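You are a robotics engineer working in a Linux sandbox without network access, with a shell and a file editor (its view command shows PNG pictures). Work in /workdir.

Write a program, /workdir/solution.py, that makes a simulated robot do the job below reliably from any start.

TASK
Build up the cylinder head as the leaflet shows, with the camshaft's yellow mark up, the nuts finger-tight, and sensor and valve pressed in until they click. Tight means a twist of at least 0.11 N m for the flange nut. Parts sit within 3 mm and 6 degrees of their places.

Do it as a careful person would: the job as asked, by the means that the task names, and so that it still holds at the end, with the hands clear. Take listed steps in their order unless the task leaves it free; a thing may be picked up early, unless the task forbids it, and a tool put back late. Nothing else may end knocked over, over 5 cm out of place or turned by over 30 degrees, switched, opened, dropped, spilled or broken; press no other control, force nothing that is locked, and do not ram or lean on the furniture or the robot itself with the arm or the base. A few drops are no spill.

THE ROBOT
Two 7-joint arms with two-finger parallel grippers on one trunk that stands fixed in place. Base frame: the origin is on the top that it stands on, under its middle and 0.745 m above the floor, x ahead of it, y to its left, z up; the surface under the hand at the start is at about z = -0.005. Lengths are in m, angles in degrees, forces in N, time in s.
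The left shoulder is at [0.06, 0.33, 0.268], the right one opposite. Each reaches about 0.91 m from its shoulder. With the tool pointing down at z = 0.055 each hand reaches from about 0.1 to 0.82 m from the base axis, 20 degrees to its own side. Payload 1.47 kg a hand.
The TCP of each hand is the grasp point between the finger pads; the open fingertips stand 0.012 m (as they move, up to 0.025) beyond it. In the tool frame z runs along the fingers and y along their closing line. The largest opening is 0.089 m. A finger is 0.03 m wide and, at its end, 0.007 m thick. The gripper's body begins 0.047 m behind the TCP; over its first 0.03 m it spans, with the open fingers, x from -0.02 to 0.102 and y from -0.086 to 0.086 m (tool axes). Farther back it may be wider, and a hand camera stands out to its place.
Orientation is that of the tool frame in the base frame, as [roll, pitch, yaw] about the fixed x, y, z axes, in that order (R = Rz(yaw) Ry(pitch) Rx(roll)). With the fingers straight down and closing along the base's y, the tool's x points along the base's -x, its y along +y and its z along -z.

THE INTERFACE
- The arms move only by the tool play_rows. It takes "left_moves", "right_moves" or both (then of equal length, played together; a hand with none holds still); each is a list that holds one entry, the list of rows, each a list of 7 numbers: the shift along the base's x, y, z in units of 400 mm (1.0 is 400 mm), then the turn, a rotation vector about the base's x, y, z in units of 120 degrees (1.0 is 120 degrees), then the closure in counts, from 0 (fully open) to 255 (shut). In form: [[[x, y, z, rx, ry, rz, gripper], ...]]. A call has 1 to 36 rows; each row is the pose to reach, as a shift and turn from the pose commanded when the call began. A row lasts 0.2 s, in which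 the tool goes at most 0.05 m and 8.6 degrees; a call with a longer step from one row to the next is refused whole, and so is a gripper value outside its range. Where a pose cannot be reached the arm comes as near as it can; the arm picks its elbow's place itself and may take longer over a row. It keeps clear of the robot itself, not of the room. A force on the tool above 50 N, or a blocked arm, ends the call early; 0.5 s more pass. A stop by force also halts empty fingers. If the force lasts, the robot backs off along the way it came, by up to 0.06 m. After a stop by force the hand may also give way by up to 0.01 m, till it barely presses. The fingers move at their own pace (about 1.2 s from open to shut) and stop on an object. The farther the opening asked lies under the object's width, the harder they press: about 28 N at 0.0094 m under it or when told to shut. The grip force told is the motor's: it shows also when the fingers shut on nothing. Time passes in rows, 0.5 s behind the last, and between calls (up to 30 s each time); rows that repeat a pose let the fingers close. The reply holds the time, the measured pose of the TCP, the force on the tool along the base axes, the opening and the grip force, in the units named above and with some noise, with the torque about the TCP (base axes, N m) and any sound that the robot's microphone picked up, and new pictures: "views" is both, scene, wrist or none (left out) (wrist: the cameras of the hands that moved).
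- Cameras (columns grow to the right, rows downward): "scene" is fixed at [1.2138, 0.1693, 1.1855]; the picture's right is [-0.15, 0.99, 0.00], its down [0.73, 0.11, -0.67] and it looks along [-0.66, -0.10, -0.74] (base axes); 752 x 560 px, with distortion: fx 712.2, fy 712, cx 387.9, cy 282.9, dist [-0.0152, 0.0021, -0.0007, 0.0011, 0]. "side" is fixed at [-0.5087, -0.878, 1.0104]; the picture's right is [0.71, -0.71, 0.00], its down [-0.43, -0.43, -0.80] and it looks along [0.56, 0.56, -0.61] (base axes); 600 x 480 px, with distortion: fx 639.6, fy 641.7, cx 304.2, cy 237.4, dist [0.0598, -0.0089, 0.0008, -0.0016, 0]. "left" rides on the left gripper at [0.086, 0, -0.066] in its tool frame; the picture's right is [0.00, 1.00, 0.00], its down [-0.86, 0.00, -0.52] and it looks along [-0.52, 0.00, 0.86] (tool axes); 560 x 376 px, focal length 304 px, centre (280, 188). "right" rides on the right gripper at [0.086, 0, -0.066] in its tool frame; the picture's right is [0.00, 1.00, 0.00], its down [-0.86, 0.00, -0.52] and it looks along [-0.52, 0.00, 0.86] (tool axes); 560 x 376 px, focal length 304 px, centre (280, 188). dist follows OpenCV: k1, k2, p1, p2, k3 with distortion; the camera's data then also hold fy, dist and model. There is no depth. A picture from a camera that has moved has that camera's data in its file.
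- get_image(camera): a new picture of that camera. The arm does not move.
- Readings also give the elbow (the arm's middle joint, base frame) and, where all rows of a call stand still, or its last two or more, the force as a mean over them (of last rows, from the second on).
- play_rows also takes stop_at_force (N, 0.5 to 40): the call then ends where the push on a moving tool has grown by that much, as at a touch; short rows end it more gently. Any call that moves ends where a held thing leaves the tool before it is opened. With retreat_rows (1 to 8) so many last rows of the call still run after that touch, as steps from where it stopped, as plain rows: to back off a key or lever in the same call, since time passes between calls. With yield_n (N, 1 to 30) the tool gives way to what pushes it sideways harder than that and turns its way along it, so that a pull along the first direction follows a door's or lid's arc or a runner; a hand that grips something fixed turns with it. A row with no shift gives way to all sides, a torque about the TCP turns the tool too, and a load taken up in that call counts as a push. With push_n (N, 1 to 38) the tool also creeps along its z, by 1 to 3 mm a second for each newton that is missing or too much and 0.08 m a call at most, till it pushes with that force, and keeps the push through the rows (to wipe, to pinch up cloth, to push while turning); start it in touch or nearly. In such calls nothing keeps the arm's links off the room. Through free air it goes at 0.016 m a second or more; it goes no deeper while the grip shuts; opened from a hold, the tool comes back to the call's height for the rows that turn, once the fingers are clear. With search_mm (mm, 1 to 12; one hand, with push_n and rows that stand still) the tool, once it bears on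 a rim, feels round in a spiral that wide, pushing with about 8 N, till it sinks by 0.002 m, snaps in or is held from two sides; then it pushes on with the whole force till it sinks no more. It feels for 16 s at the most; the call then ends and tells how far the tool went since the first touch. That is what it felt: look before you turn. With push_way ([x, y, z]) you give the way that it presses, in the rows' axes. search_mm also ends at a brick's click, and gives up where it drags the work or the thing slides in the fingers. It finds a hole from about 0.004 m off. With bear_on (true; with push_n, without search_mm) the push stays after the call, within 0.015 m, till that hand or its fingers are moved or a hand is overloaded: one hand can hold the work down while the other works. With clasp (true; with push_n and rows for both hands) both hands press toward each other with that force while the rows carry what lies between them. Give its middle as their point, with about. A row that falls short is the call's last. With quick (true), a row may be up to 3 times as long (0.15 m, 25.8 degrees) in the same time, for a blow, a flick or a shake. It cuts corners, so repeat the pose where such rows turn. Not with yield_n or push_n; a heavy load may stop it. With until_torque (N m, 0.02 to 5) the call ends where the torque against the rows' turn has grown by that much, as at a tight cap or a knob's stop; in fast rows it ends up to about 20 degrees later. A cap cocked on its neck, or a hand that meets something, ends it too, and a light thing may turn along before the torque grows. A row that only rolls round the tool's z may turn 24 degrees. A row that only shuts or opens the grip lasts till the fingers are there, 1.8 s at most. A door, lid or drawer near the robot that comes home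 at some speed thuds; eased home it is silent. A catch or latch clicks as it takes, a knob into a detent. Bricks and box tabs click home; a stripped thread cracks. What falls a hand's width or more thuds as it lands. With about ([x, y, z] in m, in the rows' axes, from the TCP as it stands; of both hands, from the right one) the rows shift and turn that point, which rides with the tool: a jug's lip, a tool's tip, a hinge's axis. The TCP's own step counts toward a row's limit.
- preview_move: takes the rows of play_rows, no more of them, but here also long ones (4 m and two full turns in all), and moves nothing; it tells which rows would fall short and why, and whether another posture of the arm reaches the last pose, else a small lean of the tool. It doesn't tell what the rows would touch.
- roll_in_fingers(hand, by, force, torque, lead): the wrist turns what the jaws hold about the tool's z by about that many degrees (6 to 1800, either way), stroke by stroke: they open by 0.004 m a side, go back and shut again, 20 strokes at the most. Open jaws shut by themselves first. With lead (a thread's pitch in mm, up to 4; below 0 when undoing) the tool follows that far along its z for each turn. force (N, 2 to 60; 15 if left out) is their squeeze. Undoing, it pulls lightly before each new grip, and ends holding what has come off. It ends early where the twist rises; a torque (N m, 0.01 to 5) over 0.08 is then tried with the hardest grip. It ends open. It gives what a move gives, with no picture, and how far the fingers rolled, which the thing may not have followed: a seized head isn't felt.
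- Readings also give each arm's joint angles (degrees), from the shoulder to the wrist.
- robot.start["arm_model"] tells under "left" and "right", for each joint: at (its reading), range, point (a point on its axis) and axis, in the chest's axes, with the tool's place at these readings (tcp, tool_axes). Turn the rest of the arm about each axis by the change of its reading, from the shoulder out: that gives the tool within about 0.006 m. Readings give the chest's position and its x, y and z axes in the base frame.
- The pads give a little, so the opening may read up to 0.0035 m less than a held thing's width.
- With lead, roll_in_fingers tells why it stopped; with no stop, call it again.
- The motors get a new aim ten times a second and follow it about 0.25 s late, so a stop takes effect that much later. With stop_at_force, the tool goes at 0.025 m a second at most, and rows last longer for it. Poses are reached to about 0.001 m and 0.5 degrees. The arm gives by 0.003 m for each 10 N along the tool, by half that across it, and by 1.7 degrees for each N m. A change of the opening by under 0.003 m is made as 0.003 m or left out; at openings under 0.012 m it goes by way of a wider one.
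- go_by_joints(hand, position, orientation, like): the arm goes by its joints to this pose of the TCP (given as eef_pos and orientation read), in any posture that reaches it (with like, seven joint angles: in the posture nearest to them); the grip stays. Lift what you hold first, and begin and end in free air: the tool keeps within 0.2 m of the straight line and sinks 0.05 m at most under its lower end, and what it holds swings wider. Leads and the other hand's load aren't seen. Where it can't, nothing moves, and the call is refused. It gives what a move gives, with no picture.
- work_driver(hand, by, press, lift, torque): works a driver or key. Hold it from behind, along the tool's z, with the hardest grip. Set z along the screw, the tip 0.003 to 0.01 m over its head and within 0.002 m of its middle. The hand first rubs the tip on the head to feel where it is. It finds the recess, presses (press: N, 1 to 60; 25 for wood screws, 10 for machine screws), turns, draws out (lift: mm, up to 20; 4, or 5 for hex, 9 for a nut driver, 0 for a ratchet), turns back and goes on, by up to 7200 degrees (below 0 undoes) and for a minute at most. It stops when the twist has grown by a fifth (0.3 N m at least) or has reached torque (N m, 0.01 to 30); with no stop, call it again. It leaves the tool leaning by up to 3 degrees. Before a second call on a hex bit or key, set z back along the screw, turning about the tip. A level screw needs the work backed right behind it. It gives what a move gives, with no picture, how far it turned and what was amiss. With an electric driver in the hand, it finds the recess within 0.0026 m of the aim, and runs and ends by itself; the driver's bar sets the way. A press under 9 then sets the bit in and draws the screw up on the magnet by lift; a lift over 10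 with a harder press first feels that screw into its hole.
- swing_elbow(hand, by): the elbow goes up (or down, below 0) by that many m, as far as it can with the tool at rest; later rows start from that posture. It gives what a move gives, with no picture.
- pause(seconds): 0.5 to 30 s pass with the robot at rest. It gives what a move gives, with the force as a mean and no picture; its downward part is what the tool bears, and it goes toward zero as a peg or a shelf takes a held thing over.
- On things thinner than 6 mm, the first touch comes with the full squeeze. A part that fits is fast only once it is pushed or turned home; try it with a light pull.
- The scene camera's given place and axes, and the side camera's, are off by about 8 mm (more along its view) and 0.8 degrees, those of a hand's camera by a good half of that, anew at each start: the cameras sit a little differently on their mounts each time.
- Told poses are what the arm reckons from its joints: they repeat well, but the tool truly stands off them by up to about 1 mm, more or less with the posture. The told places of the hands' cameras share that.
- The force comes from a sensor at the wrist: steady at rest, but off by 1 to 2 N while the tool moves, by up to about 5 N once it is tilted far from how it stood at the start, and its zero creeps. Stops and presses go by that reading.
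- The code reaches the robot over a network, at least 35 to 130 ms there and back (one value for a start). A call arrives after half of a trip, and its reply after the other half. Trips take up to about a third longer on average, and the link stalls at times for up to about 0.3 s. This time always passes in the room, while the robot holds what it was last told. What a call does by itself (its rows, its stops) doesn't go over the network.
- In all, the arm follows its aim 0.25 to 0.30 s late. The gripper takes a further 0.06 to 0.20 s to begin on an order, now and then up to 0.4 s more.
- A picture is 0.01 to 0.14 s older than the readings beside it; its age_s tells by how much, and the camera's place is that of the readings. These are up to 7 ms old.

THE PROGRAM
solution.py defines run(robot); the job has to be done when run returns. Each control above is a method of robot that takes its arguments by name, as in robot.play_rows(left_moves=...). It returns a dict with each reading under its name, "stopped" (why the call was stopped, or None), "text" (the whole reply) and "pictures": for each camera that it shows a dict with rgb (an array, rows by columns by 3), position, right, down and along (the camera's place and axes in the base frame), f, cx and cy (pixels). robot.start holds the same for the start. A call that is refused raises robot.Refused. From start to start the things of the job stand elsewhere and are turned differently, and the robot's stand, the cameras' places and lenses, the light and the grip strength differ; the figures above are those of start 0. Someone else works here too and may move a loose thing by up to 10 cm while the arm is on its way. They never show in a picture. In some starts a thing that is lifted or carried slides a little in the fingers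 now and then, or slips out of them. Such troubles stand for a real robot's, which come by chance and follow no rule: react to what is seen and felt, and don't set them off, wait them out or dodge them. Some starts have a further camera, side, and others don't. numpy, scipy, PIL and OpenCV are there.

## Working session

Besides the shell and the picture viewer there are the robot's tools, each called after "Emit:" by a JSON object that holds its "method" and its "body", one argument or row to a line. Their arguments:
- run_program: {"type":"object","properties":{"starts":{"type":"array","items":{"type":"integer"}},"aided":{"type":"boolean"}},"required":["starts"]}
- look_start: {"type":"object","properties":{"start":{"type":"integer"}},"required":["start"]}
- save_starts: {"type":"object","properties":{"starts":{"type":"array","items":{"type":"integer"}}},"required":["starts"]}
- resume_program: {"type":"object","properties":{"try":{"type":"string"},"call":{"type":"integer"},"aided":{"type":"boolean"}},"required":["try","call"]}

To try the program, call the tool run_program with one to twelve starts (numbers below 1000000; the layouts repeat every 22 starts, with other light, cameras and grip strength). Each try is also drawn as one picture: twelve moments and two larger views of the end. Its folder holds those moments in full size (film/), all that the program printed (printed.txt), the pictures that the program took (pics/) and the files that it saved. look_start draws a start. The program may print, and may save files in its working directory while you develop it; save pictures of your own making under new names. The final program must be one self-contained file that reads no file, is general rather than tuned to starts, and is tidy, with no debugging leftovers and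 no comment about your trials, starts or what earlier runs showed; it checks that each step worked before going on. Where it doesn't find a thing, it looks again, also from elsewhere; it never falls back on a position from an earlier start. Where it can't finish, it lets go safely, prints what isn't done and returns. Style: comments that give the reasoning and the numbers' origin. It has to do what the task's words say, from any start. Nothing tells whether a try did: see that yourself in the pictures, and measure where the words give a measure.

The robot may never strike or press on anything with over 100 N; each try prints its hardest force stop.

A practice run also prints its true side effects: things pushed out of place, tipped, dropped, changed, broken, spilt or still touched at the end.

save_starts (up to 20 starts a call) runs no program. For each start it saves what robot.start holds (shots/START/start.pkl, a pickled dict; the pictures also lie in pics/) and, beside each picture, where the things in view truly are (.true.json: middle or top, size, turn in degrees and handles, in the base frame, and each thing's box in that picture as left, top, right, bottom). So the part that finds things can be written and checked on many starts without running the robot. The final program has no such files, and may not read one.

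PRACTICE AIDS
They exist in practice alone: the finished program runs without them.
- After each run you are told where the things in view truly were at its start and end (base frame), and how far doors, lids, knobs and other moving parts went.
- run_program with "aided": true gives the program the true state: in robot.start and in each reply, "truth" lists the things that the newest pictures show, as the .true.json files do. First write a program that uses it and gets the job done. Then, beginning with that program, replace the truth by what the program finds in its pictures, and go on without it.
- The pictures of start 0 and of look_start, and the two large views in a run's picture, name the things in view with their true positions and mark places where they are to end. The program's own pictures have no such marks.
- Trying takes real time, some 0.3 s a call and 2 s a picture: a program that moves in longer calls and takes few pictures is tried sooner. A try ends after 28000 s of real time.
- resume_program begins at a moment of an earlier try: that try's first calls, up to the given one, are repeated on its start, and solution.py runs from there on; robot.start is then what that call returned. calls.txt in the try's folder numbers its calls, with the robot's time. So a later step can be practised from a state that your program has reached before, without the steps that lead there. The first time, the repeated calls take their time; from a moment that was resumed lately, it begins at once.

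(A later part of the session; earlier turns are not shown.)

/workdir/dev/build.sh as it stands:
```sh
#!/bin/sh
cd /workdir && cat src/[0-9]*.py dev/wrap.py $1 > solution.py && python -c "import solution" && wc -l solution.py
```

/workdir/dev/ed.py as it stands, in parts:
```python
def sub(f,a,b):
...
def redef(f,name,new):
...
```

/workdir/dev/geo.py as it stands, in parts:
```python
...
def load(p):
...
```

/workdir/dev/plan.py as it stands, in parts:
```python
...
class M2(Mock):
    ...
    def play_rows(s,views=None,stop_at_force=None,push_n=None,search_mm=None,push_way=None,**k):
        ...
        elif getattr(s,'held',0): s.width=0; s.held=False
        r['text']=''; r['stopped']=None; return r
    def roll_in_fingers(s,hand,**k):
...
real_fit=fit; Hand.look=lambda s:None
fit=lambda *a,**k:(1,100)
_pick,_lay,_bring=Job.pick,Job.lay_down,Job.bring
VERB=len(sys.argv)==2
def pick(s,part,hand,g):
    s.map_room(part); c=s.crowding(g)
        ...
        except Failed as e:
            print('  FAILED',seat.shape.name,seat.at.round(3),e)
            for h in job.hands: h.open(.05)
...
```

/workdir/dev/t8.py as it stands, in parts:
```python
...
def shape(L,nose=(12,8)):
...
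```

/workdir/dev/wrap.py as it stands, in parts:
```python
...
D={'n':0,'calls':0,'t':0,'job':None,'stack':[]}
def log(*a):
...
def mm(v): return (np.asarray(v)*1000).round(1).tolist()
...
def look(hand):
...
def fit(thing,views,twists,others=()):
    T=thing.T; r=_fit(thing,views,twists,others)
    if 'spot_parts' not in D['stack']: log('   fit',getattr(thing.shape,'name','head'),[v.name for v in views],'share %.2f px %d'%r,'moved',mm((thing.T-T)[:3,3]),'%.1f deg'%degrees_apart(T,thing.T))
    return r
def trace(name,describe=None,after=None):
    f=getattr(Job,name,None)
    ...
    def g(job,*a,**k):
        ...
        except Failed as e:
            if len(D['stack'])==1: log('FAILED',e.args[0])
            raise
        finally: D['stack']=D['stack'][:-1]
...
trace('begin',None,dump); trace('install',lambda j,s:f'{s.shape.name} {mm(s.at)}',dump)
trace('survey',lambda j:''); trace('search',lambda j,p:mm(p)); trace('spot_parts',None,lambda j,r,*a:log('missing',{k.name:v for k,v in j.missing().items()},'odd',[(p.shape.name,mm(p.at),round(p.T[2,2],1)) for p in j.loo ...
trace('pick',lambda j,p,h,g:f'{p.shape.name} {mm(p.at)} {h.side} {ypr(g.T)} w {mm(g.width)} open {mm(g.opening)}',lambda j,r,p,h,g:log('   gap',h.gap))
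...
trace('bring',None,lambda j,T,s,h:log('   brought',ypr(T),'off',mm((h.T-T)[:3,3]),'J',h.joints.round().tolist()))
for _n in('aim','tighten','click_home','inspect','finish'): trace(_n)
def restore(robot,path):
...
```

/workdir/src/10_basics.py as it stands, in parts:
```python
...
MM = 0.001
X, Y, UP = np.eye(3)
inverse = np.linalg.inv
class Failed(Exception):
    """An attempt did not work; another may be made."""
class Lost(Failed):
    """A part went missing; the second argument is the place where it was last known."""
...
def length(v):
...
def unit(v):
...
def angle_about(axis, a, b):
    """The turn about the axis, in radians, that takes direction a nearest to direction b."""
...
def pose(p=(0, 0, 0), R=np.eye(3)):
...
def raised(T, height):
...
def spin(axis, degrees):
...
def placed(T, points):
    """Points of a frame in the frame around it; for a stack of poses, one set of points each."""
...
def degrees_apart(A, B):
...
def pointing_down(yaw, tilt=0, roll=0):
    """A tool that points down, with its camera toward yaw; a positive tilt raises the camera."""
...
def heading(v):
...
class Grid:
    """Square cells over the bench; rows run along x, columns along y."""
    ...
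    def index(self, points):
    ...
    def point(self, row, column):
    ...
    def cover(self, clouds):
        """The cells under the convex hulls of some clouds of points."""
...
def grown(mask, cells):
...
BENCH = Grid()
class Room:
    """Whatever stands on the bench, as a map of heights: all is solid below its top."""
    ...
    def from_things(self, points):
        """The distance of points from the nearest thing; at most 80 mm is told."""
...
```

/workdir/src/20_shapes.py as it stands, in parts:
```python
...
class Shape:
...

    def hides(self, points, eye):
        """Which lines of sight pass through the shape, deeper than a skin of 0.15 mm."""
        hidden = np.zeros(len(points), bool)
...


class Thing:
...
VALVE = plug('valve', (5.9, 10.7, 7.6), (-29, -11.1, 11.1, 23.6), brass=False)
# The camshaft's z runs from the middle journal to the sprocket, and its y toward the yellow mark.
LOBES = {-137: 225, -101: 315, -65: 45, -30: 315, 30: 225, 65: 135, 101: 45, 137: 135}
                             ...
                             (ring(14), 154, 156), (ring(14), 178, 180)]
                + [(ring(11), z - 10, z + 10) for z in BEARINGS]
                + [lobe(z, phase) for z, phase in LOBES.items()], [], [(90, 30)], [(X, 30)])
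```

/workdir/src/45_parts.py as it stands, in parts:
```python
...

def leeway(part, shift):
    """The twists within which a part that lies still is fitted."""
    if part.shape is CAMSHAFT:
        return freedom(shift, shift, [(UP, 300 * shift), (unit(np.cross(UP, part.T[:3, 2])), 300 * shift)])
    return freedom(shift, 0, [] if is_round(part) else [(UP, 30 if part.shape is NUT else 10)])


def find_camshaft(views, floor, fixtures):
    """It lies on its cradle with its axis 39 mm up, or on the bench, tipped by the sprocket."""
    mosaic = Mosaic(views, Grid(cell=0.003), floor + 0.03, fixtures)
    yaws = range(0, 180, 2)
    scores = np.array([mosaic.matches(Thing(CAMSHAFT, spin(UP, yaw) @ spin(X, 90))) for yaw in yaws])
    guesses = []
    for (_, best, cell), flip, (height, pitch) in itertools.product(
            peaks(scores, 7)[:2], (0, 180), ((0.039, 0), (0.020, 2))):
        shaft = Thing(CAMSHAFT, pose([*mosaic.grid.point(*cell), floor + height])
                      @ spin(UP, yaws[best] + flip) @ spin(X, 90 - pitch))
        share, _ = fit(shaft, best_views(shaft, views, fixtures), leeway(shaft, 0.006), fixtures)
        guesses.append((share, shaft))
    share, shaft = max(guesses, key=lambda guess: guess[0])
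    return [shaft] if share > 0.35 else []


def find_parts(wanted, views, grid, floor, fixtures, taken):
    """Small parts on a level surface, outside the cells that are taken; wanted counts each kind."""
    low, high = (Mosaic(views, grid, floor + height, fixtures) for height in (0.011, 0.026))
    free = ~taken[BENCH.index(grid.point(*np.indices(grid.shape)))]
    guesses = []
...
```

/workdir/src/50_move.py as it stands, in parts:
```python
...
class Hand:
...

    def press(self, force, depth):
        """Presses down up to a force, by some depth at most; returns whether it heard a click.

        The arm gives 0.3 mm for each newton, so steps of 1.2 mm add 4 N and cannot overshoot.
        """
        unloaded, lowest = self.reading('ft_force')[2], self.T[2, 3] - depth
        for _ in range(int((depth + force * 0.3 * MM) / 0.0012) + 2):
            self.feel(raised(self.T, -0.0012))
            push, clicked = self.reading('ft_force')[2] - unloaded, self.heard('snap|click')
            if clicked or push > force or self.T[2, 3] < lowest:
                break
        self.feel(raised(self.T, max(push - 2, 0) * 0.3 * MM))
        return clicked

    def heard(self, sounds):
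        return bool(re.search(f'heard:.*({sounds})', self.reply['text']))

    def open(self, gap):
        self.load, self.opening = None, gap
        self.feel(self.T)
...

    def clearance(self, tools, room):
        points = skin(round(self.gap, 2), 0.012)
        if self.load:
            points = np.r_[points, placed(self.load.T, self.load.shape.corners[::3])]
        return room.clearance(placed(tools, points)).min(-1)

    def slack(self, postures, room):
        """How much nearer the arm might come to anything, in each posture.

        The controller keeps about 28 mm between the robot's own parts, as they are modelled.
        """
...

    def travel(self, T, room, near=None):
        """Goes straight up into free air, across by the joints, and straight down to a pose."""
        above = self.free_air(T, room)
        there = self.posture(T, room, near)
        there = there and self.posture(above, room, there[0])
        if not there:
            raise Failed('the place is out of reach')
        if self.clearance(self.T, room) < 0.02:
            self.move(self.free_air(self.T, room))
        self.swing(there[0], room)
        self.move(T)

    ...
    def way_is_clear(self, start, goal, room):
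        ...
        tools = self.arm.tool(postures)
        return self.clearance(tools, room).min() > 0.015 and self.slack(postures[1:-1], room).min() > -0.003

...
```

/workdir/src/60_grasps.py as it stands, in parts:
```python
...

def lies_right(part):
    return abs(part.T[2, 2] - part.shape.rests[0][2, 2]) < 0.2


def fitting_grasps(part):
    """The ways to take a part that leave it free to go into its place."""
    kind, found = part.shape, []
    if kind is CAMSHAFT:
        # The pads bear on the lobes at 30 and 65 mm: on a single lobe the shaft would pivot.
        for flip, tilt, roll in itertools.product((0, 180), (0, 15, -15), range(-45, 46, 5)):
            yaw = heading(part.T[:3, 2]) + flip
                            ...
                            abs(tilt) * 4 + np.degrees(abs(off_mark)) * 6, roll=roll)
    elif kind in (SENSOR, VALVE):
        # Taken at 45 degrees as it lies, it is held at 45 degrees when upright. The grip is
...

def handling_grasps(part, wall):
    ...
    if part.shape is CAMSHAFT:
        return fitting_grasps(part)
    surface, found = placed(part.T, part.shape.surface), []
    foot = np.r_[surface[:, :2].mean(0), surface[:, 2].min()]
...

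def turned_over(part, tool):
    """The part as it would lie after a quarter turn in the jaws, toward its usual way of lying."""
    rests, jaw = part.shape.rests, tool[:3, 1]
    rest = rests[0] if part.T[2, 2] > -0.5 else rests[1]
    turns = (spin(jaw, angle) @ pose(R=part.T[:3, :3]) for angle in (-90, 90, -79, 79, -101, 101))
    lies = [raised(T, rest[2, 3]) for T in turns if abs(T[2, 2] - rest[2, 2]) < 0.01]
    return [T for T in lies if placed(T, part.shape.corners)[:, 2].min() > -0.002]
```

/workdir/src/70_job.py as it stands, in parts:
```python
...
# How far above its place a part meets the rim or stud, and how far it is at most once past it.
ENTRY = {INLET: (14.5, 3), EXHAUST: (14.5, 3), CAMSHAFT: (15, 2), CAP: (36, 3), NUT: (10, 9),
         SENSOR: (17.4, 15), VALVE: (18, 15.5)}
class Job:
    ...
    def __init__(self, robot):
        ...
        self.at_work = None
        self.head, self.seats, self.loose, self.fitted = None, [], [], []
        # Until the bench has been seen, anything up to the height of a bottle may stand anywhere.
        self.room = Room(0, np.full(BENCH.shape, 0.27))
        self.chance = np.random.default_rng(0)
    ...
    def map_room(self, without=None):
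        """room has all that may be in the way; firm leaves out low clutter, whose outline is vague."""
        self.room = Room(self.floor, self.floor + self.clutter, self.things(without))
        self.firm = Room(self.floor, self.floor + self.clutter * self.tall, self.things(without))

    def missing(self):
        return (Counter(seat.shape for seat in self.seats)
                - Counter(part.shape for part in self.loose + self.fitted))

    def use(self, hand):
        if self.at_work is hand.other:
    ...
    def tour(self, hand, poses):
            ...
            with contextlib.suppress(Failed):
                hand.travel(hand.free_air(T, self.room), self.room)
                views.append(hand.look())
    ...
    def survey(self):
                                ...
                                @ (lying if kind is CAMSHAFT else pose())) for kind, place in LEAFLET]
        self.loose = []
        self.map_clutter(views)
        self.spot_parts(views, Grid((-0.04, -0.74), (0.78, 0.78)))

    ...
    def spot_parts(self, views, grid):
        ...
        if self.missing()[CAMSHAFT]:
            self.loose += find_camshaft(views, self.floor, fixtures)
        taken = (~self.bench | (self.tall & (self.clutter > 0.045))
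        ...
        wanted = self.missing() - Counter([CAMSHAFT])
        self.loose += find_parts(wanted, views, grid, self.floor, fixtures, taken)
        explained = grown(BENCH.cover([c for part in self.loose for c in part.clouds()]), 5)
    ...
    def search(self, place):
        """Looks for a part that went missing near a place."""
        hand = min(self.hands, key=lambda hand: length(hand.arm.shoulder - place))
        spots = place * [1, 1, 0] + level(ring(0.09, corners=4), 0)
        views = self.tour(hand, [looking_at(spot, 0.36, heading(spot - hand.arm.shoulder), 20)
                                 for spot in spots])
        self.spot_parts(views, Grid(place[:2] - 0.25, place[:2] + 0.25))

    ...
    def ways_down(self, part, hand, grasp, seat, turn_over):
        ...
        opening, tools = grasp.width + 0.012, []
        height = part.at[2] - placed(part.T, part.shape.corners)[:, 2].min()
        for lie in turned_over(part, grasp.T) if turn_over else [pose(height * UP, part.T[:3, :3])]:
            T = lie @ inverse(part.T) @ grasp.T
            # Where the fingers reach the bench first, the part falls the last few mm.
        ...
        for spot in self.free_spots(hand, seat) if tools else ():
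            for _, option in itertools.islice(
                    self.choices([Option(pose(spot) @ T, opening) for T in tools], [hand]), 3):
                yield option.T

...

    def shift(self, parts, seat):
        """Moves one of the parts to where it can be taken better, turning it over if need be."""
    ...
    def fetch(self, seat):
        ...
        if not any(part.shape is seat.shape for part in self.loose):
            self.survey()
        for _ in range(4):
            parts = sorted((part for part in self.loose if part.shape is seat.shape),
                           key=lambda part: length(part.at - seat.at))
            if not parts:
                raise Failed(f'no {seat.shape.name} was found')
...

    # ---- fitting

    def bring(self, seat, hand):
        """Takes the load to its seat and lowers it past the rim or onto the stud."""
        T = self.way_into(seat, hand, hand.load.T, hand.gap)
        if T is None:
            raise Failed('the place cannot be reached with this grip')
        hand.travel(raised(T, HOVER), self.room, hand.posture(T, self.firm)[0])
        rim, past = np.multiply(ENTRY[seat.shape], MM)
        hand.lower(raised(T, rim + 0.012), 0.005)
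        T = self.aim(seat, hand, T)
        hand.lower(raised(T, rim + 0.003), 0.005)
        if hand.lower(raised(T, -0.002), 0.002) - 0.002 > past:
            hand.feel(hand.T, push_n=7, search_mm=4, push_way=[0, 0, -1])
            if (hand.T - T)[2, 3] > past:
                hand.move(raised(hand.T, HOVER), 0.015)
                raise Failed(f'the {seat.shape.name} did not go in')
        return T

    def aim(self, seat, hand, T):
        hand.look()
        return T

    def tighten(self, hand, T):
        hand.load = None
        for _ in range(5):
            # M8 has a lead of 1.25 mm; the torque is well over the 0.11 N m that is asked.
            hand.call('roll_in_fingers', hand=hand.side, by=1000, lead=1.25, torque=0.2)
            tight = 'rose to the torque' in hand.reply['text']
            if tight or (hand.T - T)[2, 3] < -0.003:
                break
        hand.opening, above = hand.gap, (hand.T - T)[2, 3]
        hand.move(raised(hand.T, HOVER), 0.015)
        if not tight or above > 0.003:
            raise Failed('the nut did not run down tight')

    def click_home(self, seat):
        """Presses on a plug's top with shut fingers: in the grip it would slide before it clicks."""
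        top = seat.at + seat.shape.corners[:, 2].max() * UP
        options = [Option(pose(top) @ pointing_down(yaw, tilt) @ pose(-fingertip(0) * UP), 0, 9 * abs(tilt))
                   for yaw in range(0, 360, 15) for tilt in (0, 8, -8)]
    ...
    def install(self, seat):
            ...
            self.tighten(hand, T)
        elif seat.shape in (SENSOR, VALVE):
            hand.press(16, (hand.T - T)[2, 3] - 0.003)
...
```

```bash
cd /workdir && python - <<'EOF'
exec(open('dev/ed.py').read())
redef('50','press','''
    def press(self, force, depth):
        """Presses down up to a force, by some depth at most; returns whether it heard a click.

        The arm gives 0.3 to 0.8 mm for each newton, so a step of 1.2 mm adds 4 N at most. Under
        the load it also bends sideways, which would jam a plug, so each step yields to that.
        """
        unloaded, start = self.reading('ft_force'), self.T
        asked = push = gone = np.zeros(3)
        for _ in range(int((depth + force * 0.8 * MM) / 0.0012) + 1):
            step = np.r_[push[:2] * 0.2 * MM, -0.0012]
            self.feel(pose(step) @ self.T)
            asked, gone = asked + step, (self.T - start)[:3, 3]
            push, clicked = self.reading('ft_force') - unloaded, self.heard('snap|click')
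            if clicked or push[2] > force or -gone[2] > depth:
                break
        self.feel(pose(gone - asked) @ self.T)
        return clicked
''')
redef('50','clearance','''
    def clearance(self, tools, room):
        points = [skin(round(self.gap, 2), 0.012)]
        if self.load:
            # The camshaft can pivot in the jaws until it meets the gripper, at 35 degrees.
            sag = 35 * np.sign(self.load.T[0, 2]) * (self.load.shape is CAMSHAFT)
            points += [placed(spin(Y, angle) @ self.load.T, self.load.shape.corners[::3])
                       for angle in {0, sag}]
        return room.clearance(placed(tools, np.concatenate(points))).min(-1)
''')
redef('50','travel','''
    def travel(self, T, room, near=None):
        """Goes straight up into free air, and from there by the joints to the free air over a pose."""
        there = self.posture(self.free_air(T, room), room, near)
        if not there:
            raise Failed('the place is out of reach')
        if self.clearance(self.T, room) < 0.02:
            self.move(self.free_air(self.T, room), 0.02)
        self.swing(there[0], room)
''')
sub('50','self.slack(postures[1:-1], room).min() > -0.003','self.slack(postures[1:-1], room).min() > -MM')
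redef('45','leeway','''
def leeway(part, shift):
    """The twists within which a part that lies still is fitted."""
    if part.shape is CAMSHAFT:
        axis = part.T[:3, 2]
        return freedom(shift, shift, [(UP, 300 * shift), (np.cross(UP, axis), 300 * shift), (axis, 12)])
    return freedom(shift, 0, [] if is_round(part) else [(UP, 30 if part.shape is NUT else 10)])


def recognise(part, views, others):
    """Fits a part anew, also turned in the ways that leave its outline much the same.

    Returns the share of its edges that the pictures bear out.
    """
    share = fit(part, views, leeway(part, 0.005), others)[0]
    if part.shape is CAMSHAFT:
        turns = [spin(UP, angle) for angle in range(0, 360, 24)]
    else:
        turns = [spin(X if abs(part.T[2, 2]) > 0.9 else unit(part.T[2, :3] * [1, 1, 0]), 180)]
    # A likeness has to be better by more than the scatter of the fits.
    best = share + 0.02
    for other in [Thing(part.shape, part.T @ T) for T in turns]:
        other_share = fit(other, views, leeway(other, 0.004), others)[0]
        if other_share > best:
            part.T, share, best = other.T, other_share, other_share
    return share
''')
redef('45','find_camshaft','''
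def guess_camshaft(views, grid, floor, fixtures):
    """Yields evidence and pose. It lies on its cradle with its axis 39 mm up, or tipped by the sprocket."""
    mosaic = Mosaic(views, grid, floor + 0.03, fixtures)
    yaws = range(0, 180, 2)
    scores = np.array([mosaic.matches(Thing(CAMSHAFT, spin(UP, yaw) @ spin(X, 90))) for yaw in yaws])
    for (_, best, cell), flip, (height, pitch) in itertools.product(
            peaks(scores, 7)[:2], (0, 180), ((0.039, 0), (0.020, 2))):
        shaft = Thing(CAMSHAFT, pose([*grid.point(*cell), floor + height])
                      @ spin(UP, yaws[best] + flip) @ spin(X, 90 - pitch))
        yield fit(shaft, best_views(shaft, views, fixtures), leeway(shaft, 0.006), fixtures)[0], shaft
''')
redef('45','find_parts','''
def guess_parts(wanted, views, grid, floor, fixtures, taken):
    """Yields evidence and pose for small parts on a level surface; wanted counts each kind."""
    low, high = (Mosaic(views, grid, floor + height, fixtures) for height in (0.011, 0.026))
    free = ~taken[BENCH.index(grid.point(*np.indices(grid.shape)))]
    for kind, rest in ((kind, rest) for kind in wanted for rest in kind.rests):
        on_end = abs(rest[2, 2]) > 0.9
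        mosaic = high if on_end and kind is not NUT else low
        yaws = [0] if on_end and kind is not CAP else range(0, 180 if on_end else 360, 15)
        scores = free * np.array([mosaic.matches(Thing(kind, spin(UP, yaw) @ rest)) for yaw in yaws])
        usual = rest is kind.rests[0]
        likely = peaks(scores, 9)[:4 + min(wanted.total(), 14) * usual]
        for (match, best, cell), flip in itertools.product(likely, [0] if on_end else [0, 180]):
            part = Thing(kind, pose([*grid.point(*cell), floor]) @ spin(UP, yaws[best] + flip) @ rest)
            seen_in = best_views(part, views, fixtures)
            share, visible = fit(part, seen_in, leeway(part, 0.004), fixtures)
            # Any clutter bears out some 30 % of a shape's edges; long outlines prove more.
            size = visible / sum((1 / length(view.eye - part.at) for view in seen_in), 1e-9)
            if taken[BENCH.cover(part.clouds())].mean() < 0.25:
                yield (share - 0.3) * np.sqrt(size) * match * (1 if usual else 0.7), part
''')
redef('60','lies_right','''
def lies_right(part):
    if part.shape is CAMSHAFT:
        return abs(mark_angle(part)) < 15
    return abs(part.T[2, 2] - part.shape.rests[0][2, 2]) < 0.2


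def mark_angle(shaft):
    return np.degrees(angle_about(shaft.T[:3, 2], UP, shaft.T[:3, 1]))
''')
s=open('src/60_grasps.py').read(); a=s.index('        # The pads bear on the lobes'); b=s.index('    elif kind in (SENSOR')
open('src/60_grasps.py','w').write(s[:a]+'''        # The pads bear on the lobes at 30 and 65 mm, since on a single lobe the shaft would
        # pivot. The two are equally wide only when the fingers point along the mark.
        for side, tilt in itertools.product((1, -1), (0, 8, -8)):
            found += grasps(placed(part.T, 0.047 * UP), 0.031, heading(side * part.T[:3, 2]), tilt,
                            0.014, 4 * abs(tilt), roll=side * mark_angle(part))
'''+s[b:])
sub('60','''        return fitting_grasps(part)
''','''        # The middle journal is round, and near enough to the centre of gravity at 19 mm.
        return [grasp for side in (1, -1) for tilt in (0, 8, -8) for roll in range(-40, 41, 10)
                for grasp in grasps(placed(part.T, 0.004 * UP), 0.0228, heading(side * part.T[:3, 2]),
                                    tilt, 0.010, 3 * abs(tilt) + abs(roll), roll=roll)]
''')
sub('60','''    rests, jaw = part.shape.rests, tool[:3, 1]
    rest = rests[0] if part.T[2, 2] > -0.5 else rests[1]
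    turns = (spin(jaw, angle) @ pose(R=part.T[:3, :3]) for angle in (-90, 90, -79, 79, -101, 101))
''','''    rests, T = part.shape.rests, pose(R=part.T[:3, :3])
    if part.shape is CAMSHAFT:
        off = mark_angle(part)
        return [raised(spin(X, 88) @ spin(UP, off - np.clip(off, -most, most) * turn_over), 0.020)
                for most in (40, 60)]
    if not turn_over:
        return [raised(T, -placed(T, part.shape.corners)[:, 2].min())]
    rest = rests[0] if part.T[2, 2] > -0.5 else rests[1]
    turns = (spin(tool[:3, 1], angle) @ T for angle in (-90, 90, -79, 79, -101, 101))
''')
sub('60','''def turned_over(part, tool):
    """The part as it would lie after a quarter turn in the jaws, toward its usual way of lying."""''',
'''def ways_to_lie(part, tool, turn_over):
    """A part on the floor of its frame: as it lies now, or one turn of the wrist nearer to lying right."""''')
sub('20','(ring(11), z - 10','(ring(11.4), z - 10')
sub('20',"[(90, 30)], [(X, 30)])","[], [])")
sub('70','''        height = part.at[2] - placed(part.T, part.shape.corners)[:, 2].min()
        for lie in turned_over(part, grasp.T) if turn_over else [pose(height * UP, part.T[:3, :3])]:
''','''        held = placed(inverse(grasp.T) @ part.T, part.shape.corners[::5])
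        for lie in ways_to_lie(part, grasp.T, turn_over):
''')
sub('70','''            for _, option in itertools.islice(
                    self.choices([Option(pose(spot) @ T, opening) for T in tools], [hand]), 3):
''','''            options = [Option(T, opening) for T in pose(spot) @ np.array(tools)
                       if self.room.from_things(placed(T, held)).min() > 0.02
                       and self.bench[BENCH.index(placed(T, held))].all()]
            for _, option in itertools.islice(self.choices(options, [hand]), 3):
''')
sub('70','''        self.head, self.seats, self.loose, self.fitted = None, [], [], []
''','''        self.head, self.seats, self.loose, self.fitted = None, [], [], []
        self.mistaken, self.picked_at = [], None
''')
sub('70','hand.travel(hand.free_air(T, self.room), self.room)','hand.travel(T, self.room)')
sub('70','''        self.loose = []
        self.map_clutter''','''        self.loose, self.mistaken = [], self.mistaken[:-1]
        self.map_clutter''')
sub('70','''        self.room = Room(self.floor, self.floor + self.clutter, self.things(without))
        self.firm = Room(self.floor, self.floor + self.clutter * self.tall, self.things(without))
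''','''        self.room = Room(self.floor, self.floor + self.clutter, self.things(without))
        self.firm = Room(self.floor, self.floor + self.clutter * self.tall, self.things(without))

    def beware(self):
        """What has gone missing may lie on top of the head, and the camshaft may stick out from it."""
        over_head = Thing(Shape([(box(250, 350), 0, 125)]), self.head.T)
        self.room = Room(self.floor, self.floor + self.clutter, [*self.things(), over_head])
''')
redef('70','spot_parts','''
    def spot_parts(self, views, low, high):
        """Adds to the loose parts those missing ones that the views show, the most evident first."""
        fixtures, wanted = [self.head, STAND, *self.fitted], self.missing()
        deck, *others = [cloud for thing in self.things() for cloud in thing.clouds()]
        deck, taken = BENCH.cover([deck]), BENCH.cover(others)
        levels = [(self.floor, deck | ~self.bench | (self.tall & (self.clutter > 0.045)))]
        guesses = []
        for z, off_level in levels + [(self.head.at[2], ~deck)] * (self.picked_at is not None):
            if wanted[CAMSHAFT]:
                guesses += [(100 * share, shaft) for share, shaft in
                            guess_camshaft(views, Grid(cell=0.003), z, fixtures) if share > 0.35]
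            guesses += guess_parts(wanted, views, Grid(low, high), z, fixtures, taken | off_level)
        found = np.zeros(BENCH.shape, bool)
        for evidence, part in sorted(guesses, key=lambda guess: -guess[0]):
            cells = BENCH.cover(part.clouds())
            if (evidence > 0.2 and self.missing()[part.shape] and found[cells].mean() < 0.25
                    and not any(part.is_like(other) for other in self.mistaken)):
                self.loose.append(part)
                found |= cells
        self.clutter[grown(found, 5) & (self.clutter < 0.09)] = 0
        self.map_room()
''')
sub('70','self.spot_parts(views, Grid((-0.04, -0.74), (0.78, 0.78)))','self.spot_parts(views, (-0.04, -0.74), (0.78, 0.78))')
sub('70','self.spot_parts(views, Grid(place[:2] - 0.25, place[:2] + 0.25))','self.spot_parts(views, place[:2] - 0.25, place[:2] + 0.25)')
sub('70','''near a place."""
''','''near a place."""
        self.beware()
''')
sub('70','''            self.survey()
        for _ in range(4):
            parts = sorted((part for part in self.loose if part.shape is seat.shape),
                           key=lambda part: length(part.at - seat.at))
''','''            self.beware()
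            self.survey()
        for _ in range(5):
            parts = [part for part in self.loose if part.shape is seat.shape]
''')
sub('20','''    def hides(self, points, eye):
        back =''','''    def is_like(self, other):
        return (self.shape is other.shape and length(self.at - other.at) < 0.006
                and abs(self.T - other.T)[2, 2] < 0.5)

    def hides(self, points, eye):
        back =''')
s=open('src/70_job.py').read(); a=s.index('    def pick('); b=s.index('    def shift('); c=s.index('    # ---- fitting')
s=s[:a]+'''    def hover(self, hand, T):
        """Brings the hand over a pose, in the posture that it will need down there."""
        self.map_room()
        self.use(hand)
        if length((hand.T - T)[:2, 3]) > 0.003 or degrees_apart(hand.T, T) > 3:
            down = hand.posture(T, self.firm)
            hand.travel(raised(T, HOVER), self.room, down and down[0])

    def reach_down(self, hand, T):
        if hand.lower(T, 0.005) > 0.002:
            hand.move(raised(hand.T, HOVER))
            raise Failed('something is in the way of the hand')
        hand.move(T)

    def pick(self, part, hand, grasp):
        """Looks at a part from close by, grips it as it then lies, and lifts it."""
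        hand.open(grasp.opening)
        self.hover(hand, grasp.T)
        self.reach_down(hand, raised(grasp.T, HOVER))
        grip = inverse(part.T) @ grasp.T
        if recognise(part, [hand.look()], self.things(part)) < 0.36:
            self.forget(part, f'the {part.shape.name} is not where it was seen')
        T = part.T @ grip
        self.map_room(without=part)
        if degrees_apart(T, grasp.T) > 45 or self.crowding(grasp._replace(T=T)) == np.inf:
            raise Failed(f'the {part.shape.name} lies otherwise than it seemed')
        hand.move(raised(T, HOVER))
        self.reach_down(hand, T)
        hand.open(0)
        if part.shape is CAMSHAFT and grasp.width > 0.03:
            self.square_up(hand, T, part)
        if not -0.003 < hand.gap - grasp.width < (0.002 if is_round(part) else 0.005):
            self.let_go(hand, grasp.opening)
            self.forget(part, f'the fingers did not meet the {part.shape.name} as expected')
        self.loose.remove(part)
        hand.load, self.picked_at = Thing(part.shape, inverse(grip)), hand.T
        hand.move(raised(hand.T, HOVER), 0.012)
        self.check_load(hand)

    def forget(self, part, why):
        self.loose.remove(part)
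        self.mistaken.append(part)
        raise Lost(why, part.at)

    def square_up(self, hand, T, shaft):
        """Rolls the grip about the camshaft until both lobes bear: the jaws then close to 30.4 mm."""
        def grip_at(angle):
            hand.open(0.038)
            hand.move(shaft.T @ spin(UP, angle) @ inverse(shaft.T) @ T)
            hand.open(0)
            return hand.gap

        gaps = {0: hand.gap}
        while hand.gap > 0.03055:
            best = min(gaps, key=gaps.get)
            untried = [angle for angle in (best - 2.5, best + 2.5) if angle not in gaps and abs(angle) < 11]
            angle = untried[0] if untried else best
            gaps[angle] = grip_at(angle)
            if not untried:
                break

    def check_load(self, hand):
        """A slide of 3 mm is made up for by feel, and so is a turn that moves the ends by as much."""
        part, (x, y, z) = hand.held, hand.T[:3, :3].T
        twists = np.r_[np.c_[[3 * x, y, 3 * z], np.zeros((3, 3))] * MM,
                       freedom(turns=[(y, 2 if part.shape is CAMSHAFT else 5)])]
        if fit(part, [hand.look()], twists)[0] < 0.33:
            raise Failed(f'the {part.shape.name} has shifted in the fingers')

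    def let_go(self, hand, opening):
        hand.open(opening)
        hand.move(raised(hand.T, HOVER), 0.015)

    def lay_down(self, hand, T):
        self.hover(hand, T)
        hand.lower(raised(T, 0.006), 0.005)
        if hand.lower(T, 0.002) > 0.015:
            hand.move(raised(hand.T, HOVER))
            raise Failed('the place to lay the part down is not free')
        self.loose.insert(0, Thing(hand.load.shape, T @ hand.load.T))
        self.let_go(hand, hand.gap + 0.008)

'''+s[b:c]+'''    # ---- fitting

    def bring(self, seat, hand):
        """Takes the load to its seat and lowers it past the rim or onto the stud."""
        T = self.way_into(seat, hand, hand.load.T, hand.gap)
        if T is None:
            raise Failed('the place cannot be reached with this grip')
        self.hover(hand, T)
        self.check_load(hand)
        rim, past = np.multiply(ENTRY[seat.shape], MM)
        self.reach_down(hand, raised(T, rim + 0.007))
        if hand.lower(raised(T, -0.002), 0.002) - 0.002 > past:
            hand.feel(hand.T, push_n=7, search_mm=4, push_way=[0, 0, -1])
            if (hand.T - T)[2, 3] > past:
                hand.move(raised(hand.T, HOVER), 0.015)
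                raise Failed(f'the {seat.shape.name} did not go in')
        return T

    def tighten(self, hand, T):
        hand.load, touched = None, hand.T
        for _ in range(5):
            # M8 has a lead of 1.25 mm; the torque is well over the 0.11 N m that is asked.
            hand.call('roll_in_fingers', hand=hand.side, by=1000, lead=1.25, torque=0.2)
            tight = 'rose to the torque' in hand.reply['text']
            if tight or (hand.T - T)[2, 3] < -0.003:
                break
        # From the stud's tip to the cap it is 8 mm.
        seated = tight and (touched - hand.T)[2, 3] > 0.005
        self.let_go(hand, hand.gap)
        if not seated:
            raise Lost('the nut did not run down tight', T[:3, 3])

    def click_home(self, seat):
        """Presses on a plug's top with shut fingers: in the grip it would slide before it clicks."""
        top = seat.at + seat.shape.corners[:, 2].max() * UP
        options = [Option(pose(top) @ pointing_down(yaw, tilt) @ pose(-fingertip(0) * UP), 0, 9 * abs(tilt))
                   for yaw in range(0, 360, 15) for tilt in (0, 8, -8)]
        self.map_room(without=seat)
        hand, option = next(self.choices(options, self.hands), (None, None))
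        if not hand:
            raise Failed(f'the top of the {seat.shape.name} cannot be reached')
        hand.open(0)
        self.hover(hand, option.T)
        self.reach_down(hand, raised(option.T, 0.020))
        hand.lower(raised(option.T, -0.005), 0.002)
        # A push fit takes up to 35 N. Until it clicks, it stands 3 mm proud.
        clicked = hand.press(41, (hand.T - option.T)[2, 3] + 0.005)
        above = (hand.T - option.T)[2, 3]
        hand.move(raised(hand.T, HOVER))
        if above < -0.004:
            self.fitted.remove(seat)
            raise Lost(f'the {seat.shape.name} is not in its boss', seat.at)
        if not clicked and above > 0.0015:
            raise Failed(f'the {seat.shape.name} did not click')

    def check_camshaft(self, seat):
        """Looks at the sprocket's inner face, where the yellow mark runs from the shaft to the teeth."""
        poses = [self.head.T @ looking_at((0, 0.17, 0.05), 0.16, yaw, -5) for yaw in (-90, -60, -120)]
        views = next(filter(None, (self.tour(self.hands[0], [T]) for T in poses)), None)
        if not views:
            raise Failed('the yellow mark cannot be looked at')
        shaft, angles = Thing(CAMSHAFT, seat.T), np.arange(-60, 61)
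        share = recognise(shaft, views, self.things(seat))
        face = placed(shaft.T @ spin(UP, angles), np.array([(0, r, 194) for r in range(19, 24)]) * MM)
        yellow = (views[0].sample(views[0].project(face)) - views[0].camera.grey)[..., 2].mean(1) > 0.5
        if (share < 0.36 or length(shaft.at - seat.at) > 0.003
                or not yellow.any() or abs(np.median(angles[yellow])) > 5):
            self.fitted.remove(seat)
            self.loose.append(shaft)
            raise Failed('the camshaft does not lie in its bearings with the mark up')

    def put_back(self):
        """Lays down what a failed attempt has left in a hand, so that it is gripped afresh."""
        for hand in self.hands:
            if hand.load:
                self.map_room()
                part, grasp = Thing(hand.load.shape, self.picked_at @ hand.load.T), self.picked_at
                spots = self.ways_down(part, hand, Option(grasp, 0, 0, hand.gap), part, False)
                unmoved = length((hand.T - grasp)[:2, 3]) < 0.003 and self.setbacks < 6
                self.lay_down(hand, grasp if unmoved else next(spots, grasp))

    def install(self, seat):
        self.put_back()
        if seat not in self.fitted:
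            hand = self.fetch(seat)
            T = self.bring(seat, hand)
            if seat.shape is NUT:
                self.tighten(hand, T)
            else:
                # A plug stands by itself only once its sealing ring is in; the grip holds 25 N.
                hand.press(*((24, (hand.T - T)[2, 3] - 0.003) if seat.shape in PLUGS else (2, 0.002)))
                self.let_go(hand, hand.gap + 0.007)
            self.fitted.append(seat)
            self.map_room()
        if seat.shape in PLUGS:
            self.click_home(seat)
        elif seat.shape is CAMSHAFT:
            self.check_camshaft(seat)

    def persist(self, step, *arguments, attempts=12):
        """Tries a step until it works; returns whether it did."""
        lost = None
        for self.setbacks in range(attempts):
            try:
                if lost is not None:
                    self.search(lost)
                step(*arguments)
                return True
            except (Failed, self.hands[0].robot.Refused) as trouble:
                print(f'Setback: {trouble.args[0]}.')
                lost = trouble.args[1] if isinstance(trouble, Lost) else None
        return False

    def begin(self):
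        for hand in self.hands:
            self.park(hand)
        self.survey()

    def finish(self):
        self.put_back()
        if self.at_work:
            self.park(self.at_work)


def run(robot):
    job, done = Job(robot), 0
    if job.persist(job.begin, attempts=3):
        # A later step would cover up an earlier one, so the work ends at the first that fails.
        while done < len(LEAFLET) and job.persist(job.install, job.seats[done]):
            done += 1
    job.persist(job.finish)
    left = Counter(kind.name for kind, _ in LEAFLET[done:])
    print('Not done: ' + ', '.join(f'{count} x {name}' for name, count in left.items()) if left
          else 'The cylinder head is built up.')
'''
s=s.replace('''{INLET: (14.5, 3), EXHAUST: (14.5, 3), CAMSHAFT: (15, 2), CAP: (36, 3), NUT: (10, 9),''','''{INLET: (14.5, 7), EXHAUST: (14.5, 7), CAMSHAFT: (15, 3.5), CAP: (36, 6), NUT: (10, 9.2),''')
open('src/70_job.py','w').write(s)
sub('20',"# The camshaft's z runs","PLUGS = SENSOR, VALVE\n# The camshaft's z runs")
sub('60','(SENSOR, VALVE)','PLUGS')
sub('dev/wrap.py',"('aim','tighten','click_home','inspect','finish')","('check_load','tighten','click_home','check_camshaft','finish')")
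sub('dev/wrap.py',"if 'spot_parts' not in D['stack']: log(","if 'spot_parts' not in D['stack'] and not D.get('quiet'): log(")
sub('dev/wrap.py',"def trace(name",'''_rec=recognise
def recognise(p,views,others):
    T=p.T; D['quiet']=1; r=_rec(p,views,others); D['quiet']=0
    log('   recognise',p.shape.name,views[0].name,'share %.2f'%r,'moved',mm((p.T-T)[:3,3]),'%.1f deg'%degrees_apart(T,p.T),'mark %.1f'%mark_angle(p) if p.shape is CAMSHAFT else ''); return r
def print(*a): log('PRINT',*a)
def trace(name''')
sub('dev/wrap.py',"            if len(D['stack'])==1: log('FAILED',e.args[0])\n","")
sub('dev/plan.py',"fit=lambda *a,**k:(1,100)","fit=lambda *a,**k:(1,100); Job.check_camshaft=lambda *a:0; Job.tighten=lambda s,h,T:s.let_go(h,.02)")
sub('dev/plan.py',"r['text']=''; r['stopped']=None; return r","r['text']='heard: snap'; r['stopped']=None; return r")
sub('dev/plan.py',"            print('  FAILED'","            if 'boss' not in str(e): print('  FAILED'")
EOF
for s in 1 5 7 10; do python -c "
import pickle,shutil; shutil.copy('/workdir/runs/025_start$s/state00.pkl','/workdir/dev/st/$s.pkl')"; done
(OMP_NUM_THREADS=1 python dev/plan.py 0 1 3 5 > /tmp/a.txt 2>&1 &
OMP_NUM_THREADS=1 python dev/plan.py 10 15 16 14 > /tmp/b.txt 2>&1; wait); cat /tmp/a.txt /tmp/b.txt | cut -c1-100
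```

```text
layout 0
  LAY inlet tappet [0.479 0.191 0.025] yaw -45 lean 9
  pick camshaft [0.108 0.005 0.035] left yaw -96 lean 0 open+ 12 crowd 152
  LAY bearing cap [ 0.541 -0.037  0.025] yaw 160 lean 9
  FAILED valve [0.268 0.081 0.123] there is no clear way
  cpu 45 {'J': 95, 'r': 326}
layout 1
  LAY inlet tappet [0.547 0.132 0.022] yaw 105 lean 9
  pick camshaft [0.139 0.084 0.011] left yaw -94 lean 8 open+ 7 crowd 193
  LAY flange nut [ 0.351 -0.201  0.024] yaw -52 lean 31
  pick valve [0.467 0.28  0.003] left yaw -156 lean -35 open+ 12 crowd 118
  cpu 76 {'J': 88, 'r': 346}
layout 3
  LAY inlet tappet [0.508 0.033 0.027] yaw -105 lean 42
  LAY camshaft [0.353 0.567 0.031] yaw 179 lean 30
  LAY bearing cap [ 0.386 -0.247  0.027] yaw -118 lean 42
  LAY flange nut [ 0.388 -0.243  0.027] yaw 48 lean 20
  LAY valve [0.391 0.516 0.023] yaw -75 lean 0
  LAY sensor [0.513 0.038 0.018] yaw 2 lean 0
  cpu 104 {'J': 100, 'r': 397}
layout 5
  LAY camshaft [0.55  0.204 0.03 ] yaw -90 lean 2
  LAY flange nut [ 0.398 -0.271  0.022] yaw 47 lean 0
  LAY flange nut [ 0.398 -0.231  0.022] yaw 50 lean 0
  LAY flange nut [ 0.399 -0.232  0.022] yaw 41 lean 0
  FAILED flange nut [ 0.381 -0.116  0.167] survey
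  pick sensor [0.393 0.355 0.008] left yaw -98 lean -35 open+ 12 crowd 68
  cpu 30 {'J': 97, 'r': 361}
layout 10
  LAY exhaust tappet [0.591 0.315 0.026] yaw 105 lean -20
  LAY flange nut [ 0.384 -0.125  0.024] yaw 39 lean 9
  LAY valve [ 0.197 -0.042  0.022] yaw 161 lean 0
  cpu 31 {'J': 92, 'r': 361}
layout 15
  pick camshaft [ 0.138 -0.077  0.016] left yaw -76 lean 8 open+ 7 crowd 97
  LAY bearing cap [ 0.513 -0.076  0.028] yaw 57 lean 42
  LAY flange nut [ 0.394 -0.367  0.027] yaw -61 lean 20
  LAY valve [ 0.523 -0.082  0.023] yaw 1 lean 9
  cpu 51 {'J': 97, 'r': 362}
layout 16
  LAY camshaft [0.55  0.204 0.026] yaw 90 lean 0
  LAY bearing cap [ 0.386 -0.122  0.019] yaw -155 lean 42
  LAY flange nut [ 0.4   -0.113  0.018] yaw 38 lean 0
  LAY valve [ 0.362 -0.119  0.02 ] yaw 4 lean 9
  cpu 73 {'J': 98, 'r': 372}
layout 14
  FAILED inlet tappet [0.407 0.014 0.103] survey
  LAY camshaft [ 0.197 -0.043  0.028] yaw -91 lean -30
  LAY bearing cap [ 0.362 -0.154  0.022] yaw 26 lean 9
  LAY flange nut [ 0.391 -0.16   0.022] yaw 31 lean 9
  FAILED flange nut [ 0.435 -0.051  0.165] no flange nut can be gripped
  LAY sensor [ 0.194 -0.046  0.02 ] yaw -58 lean 0
  cpu 37 {'J': 92, 'r': 351}
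```

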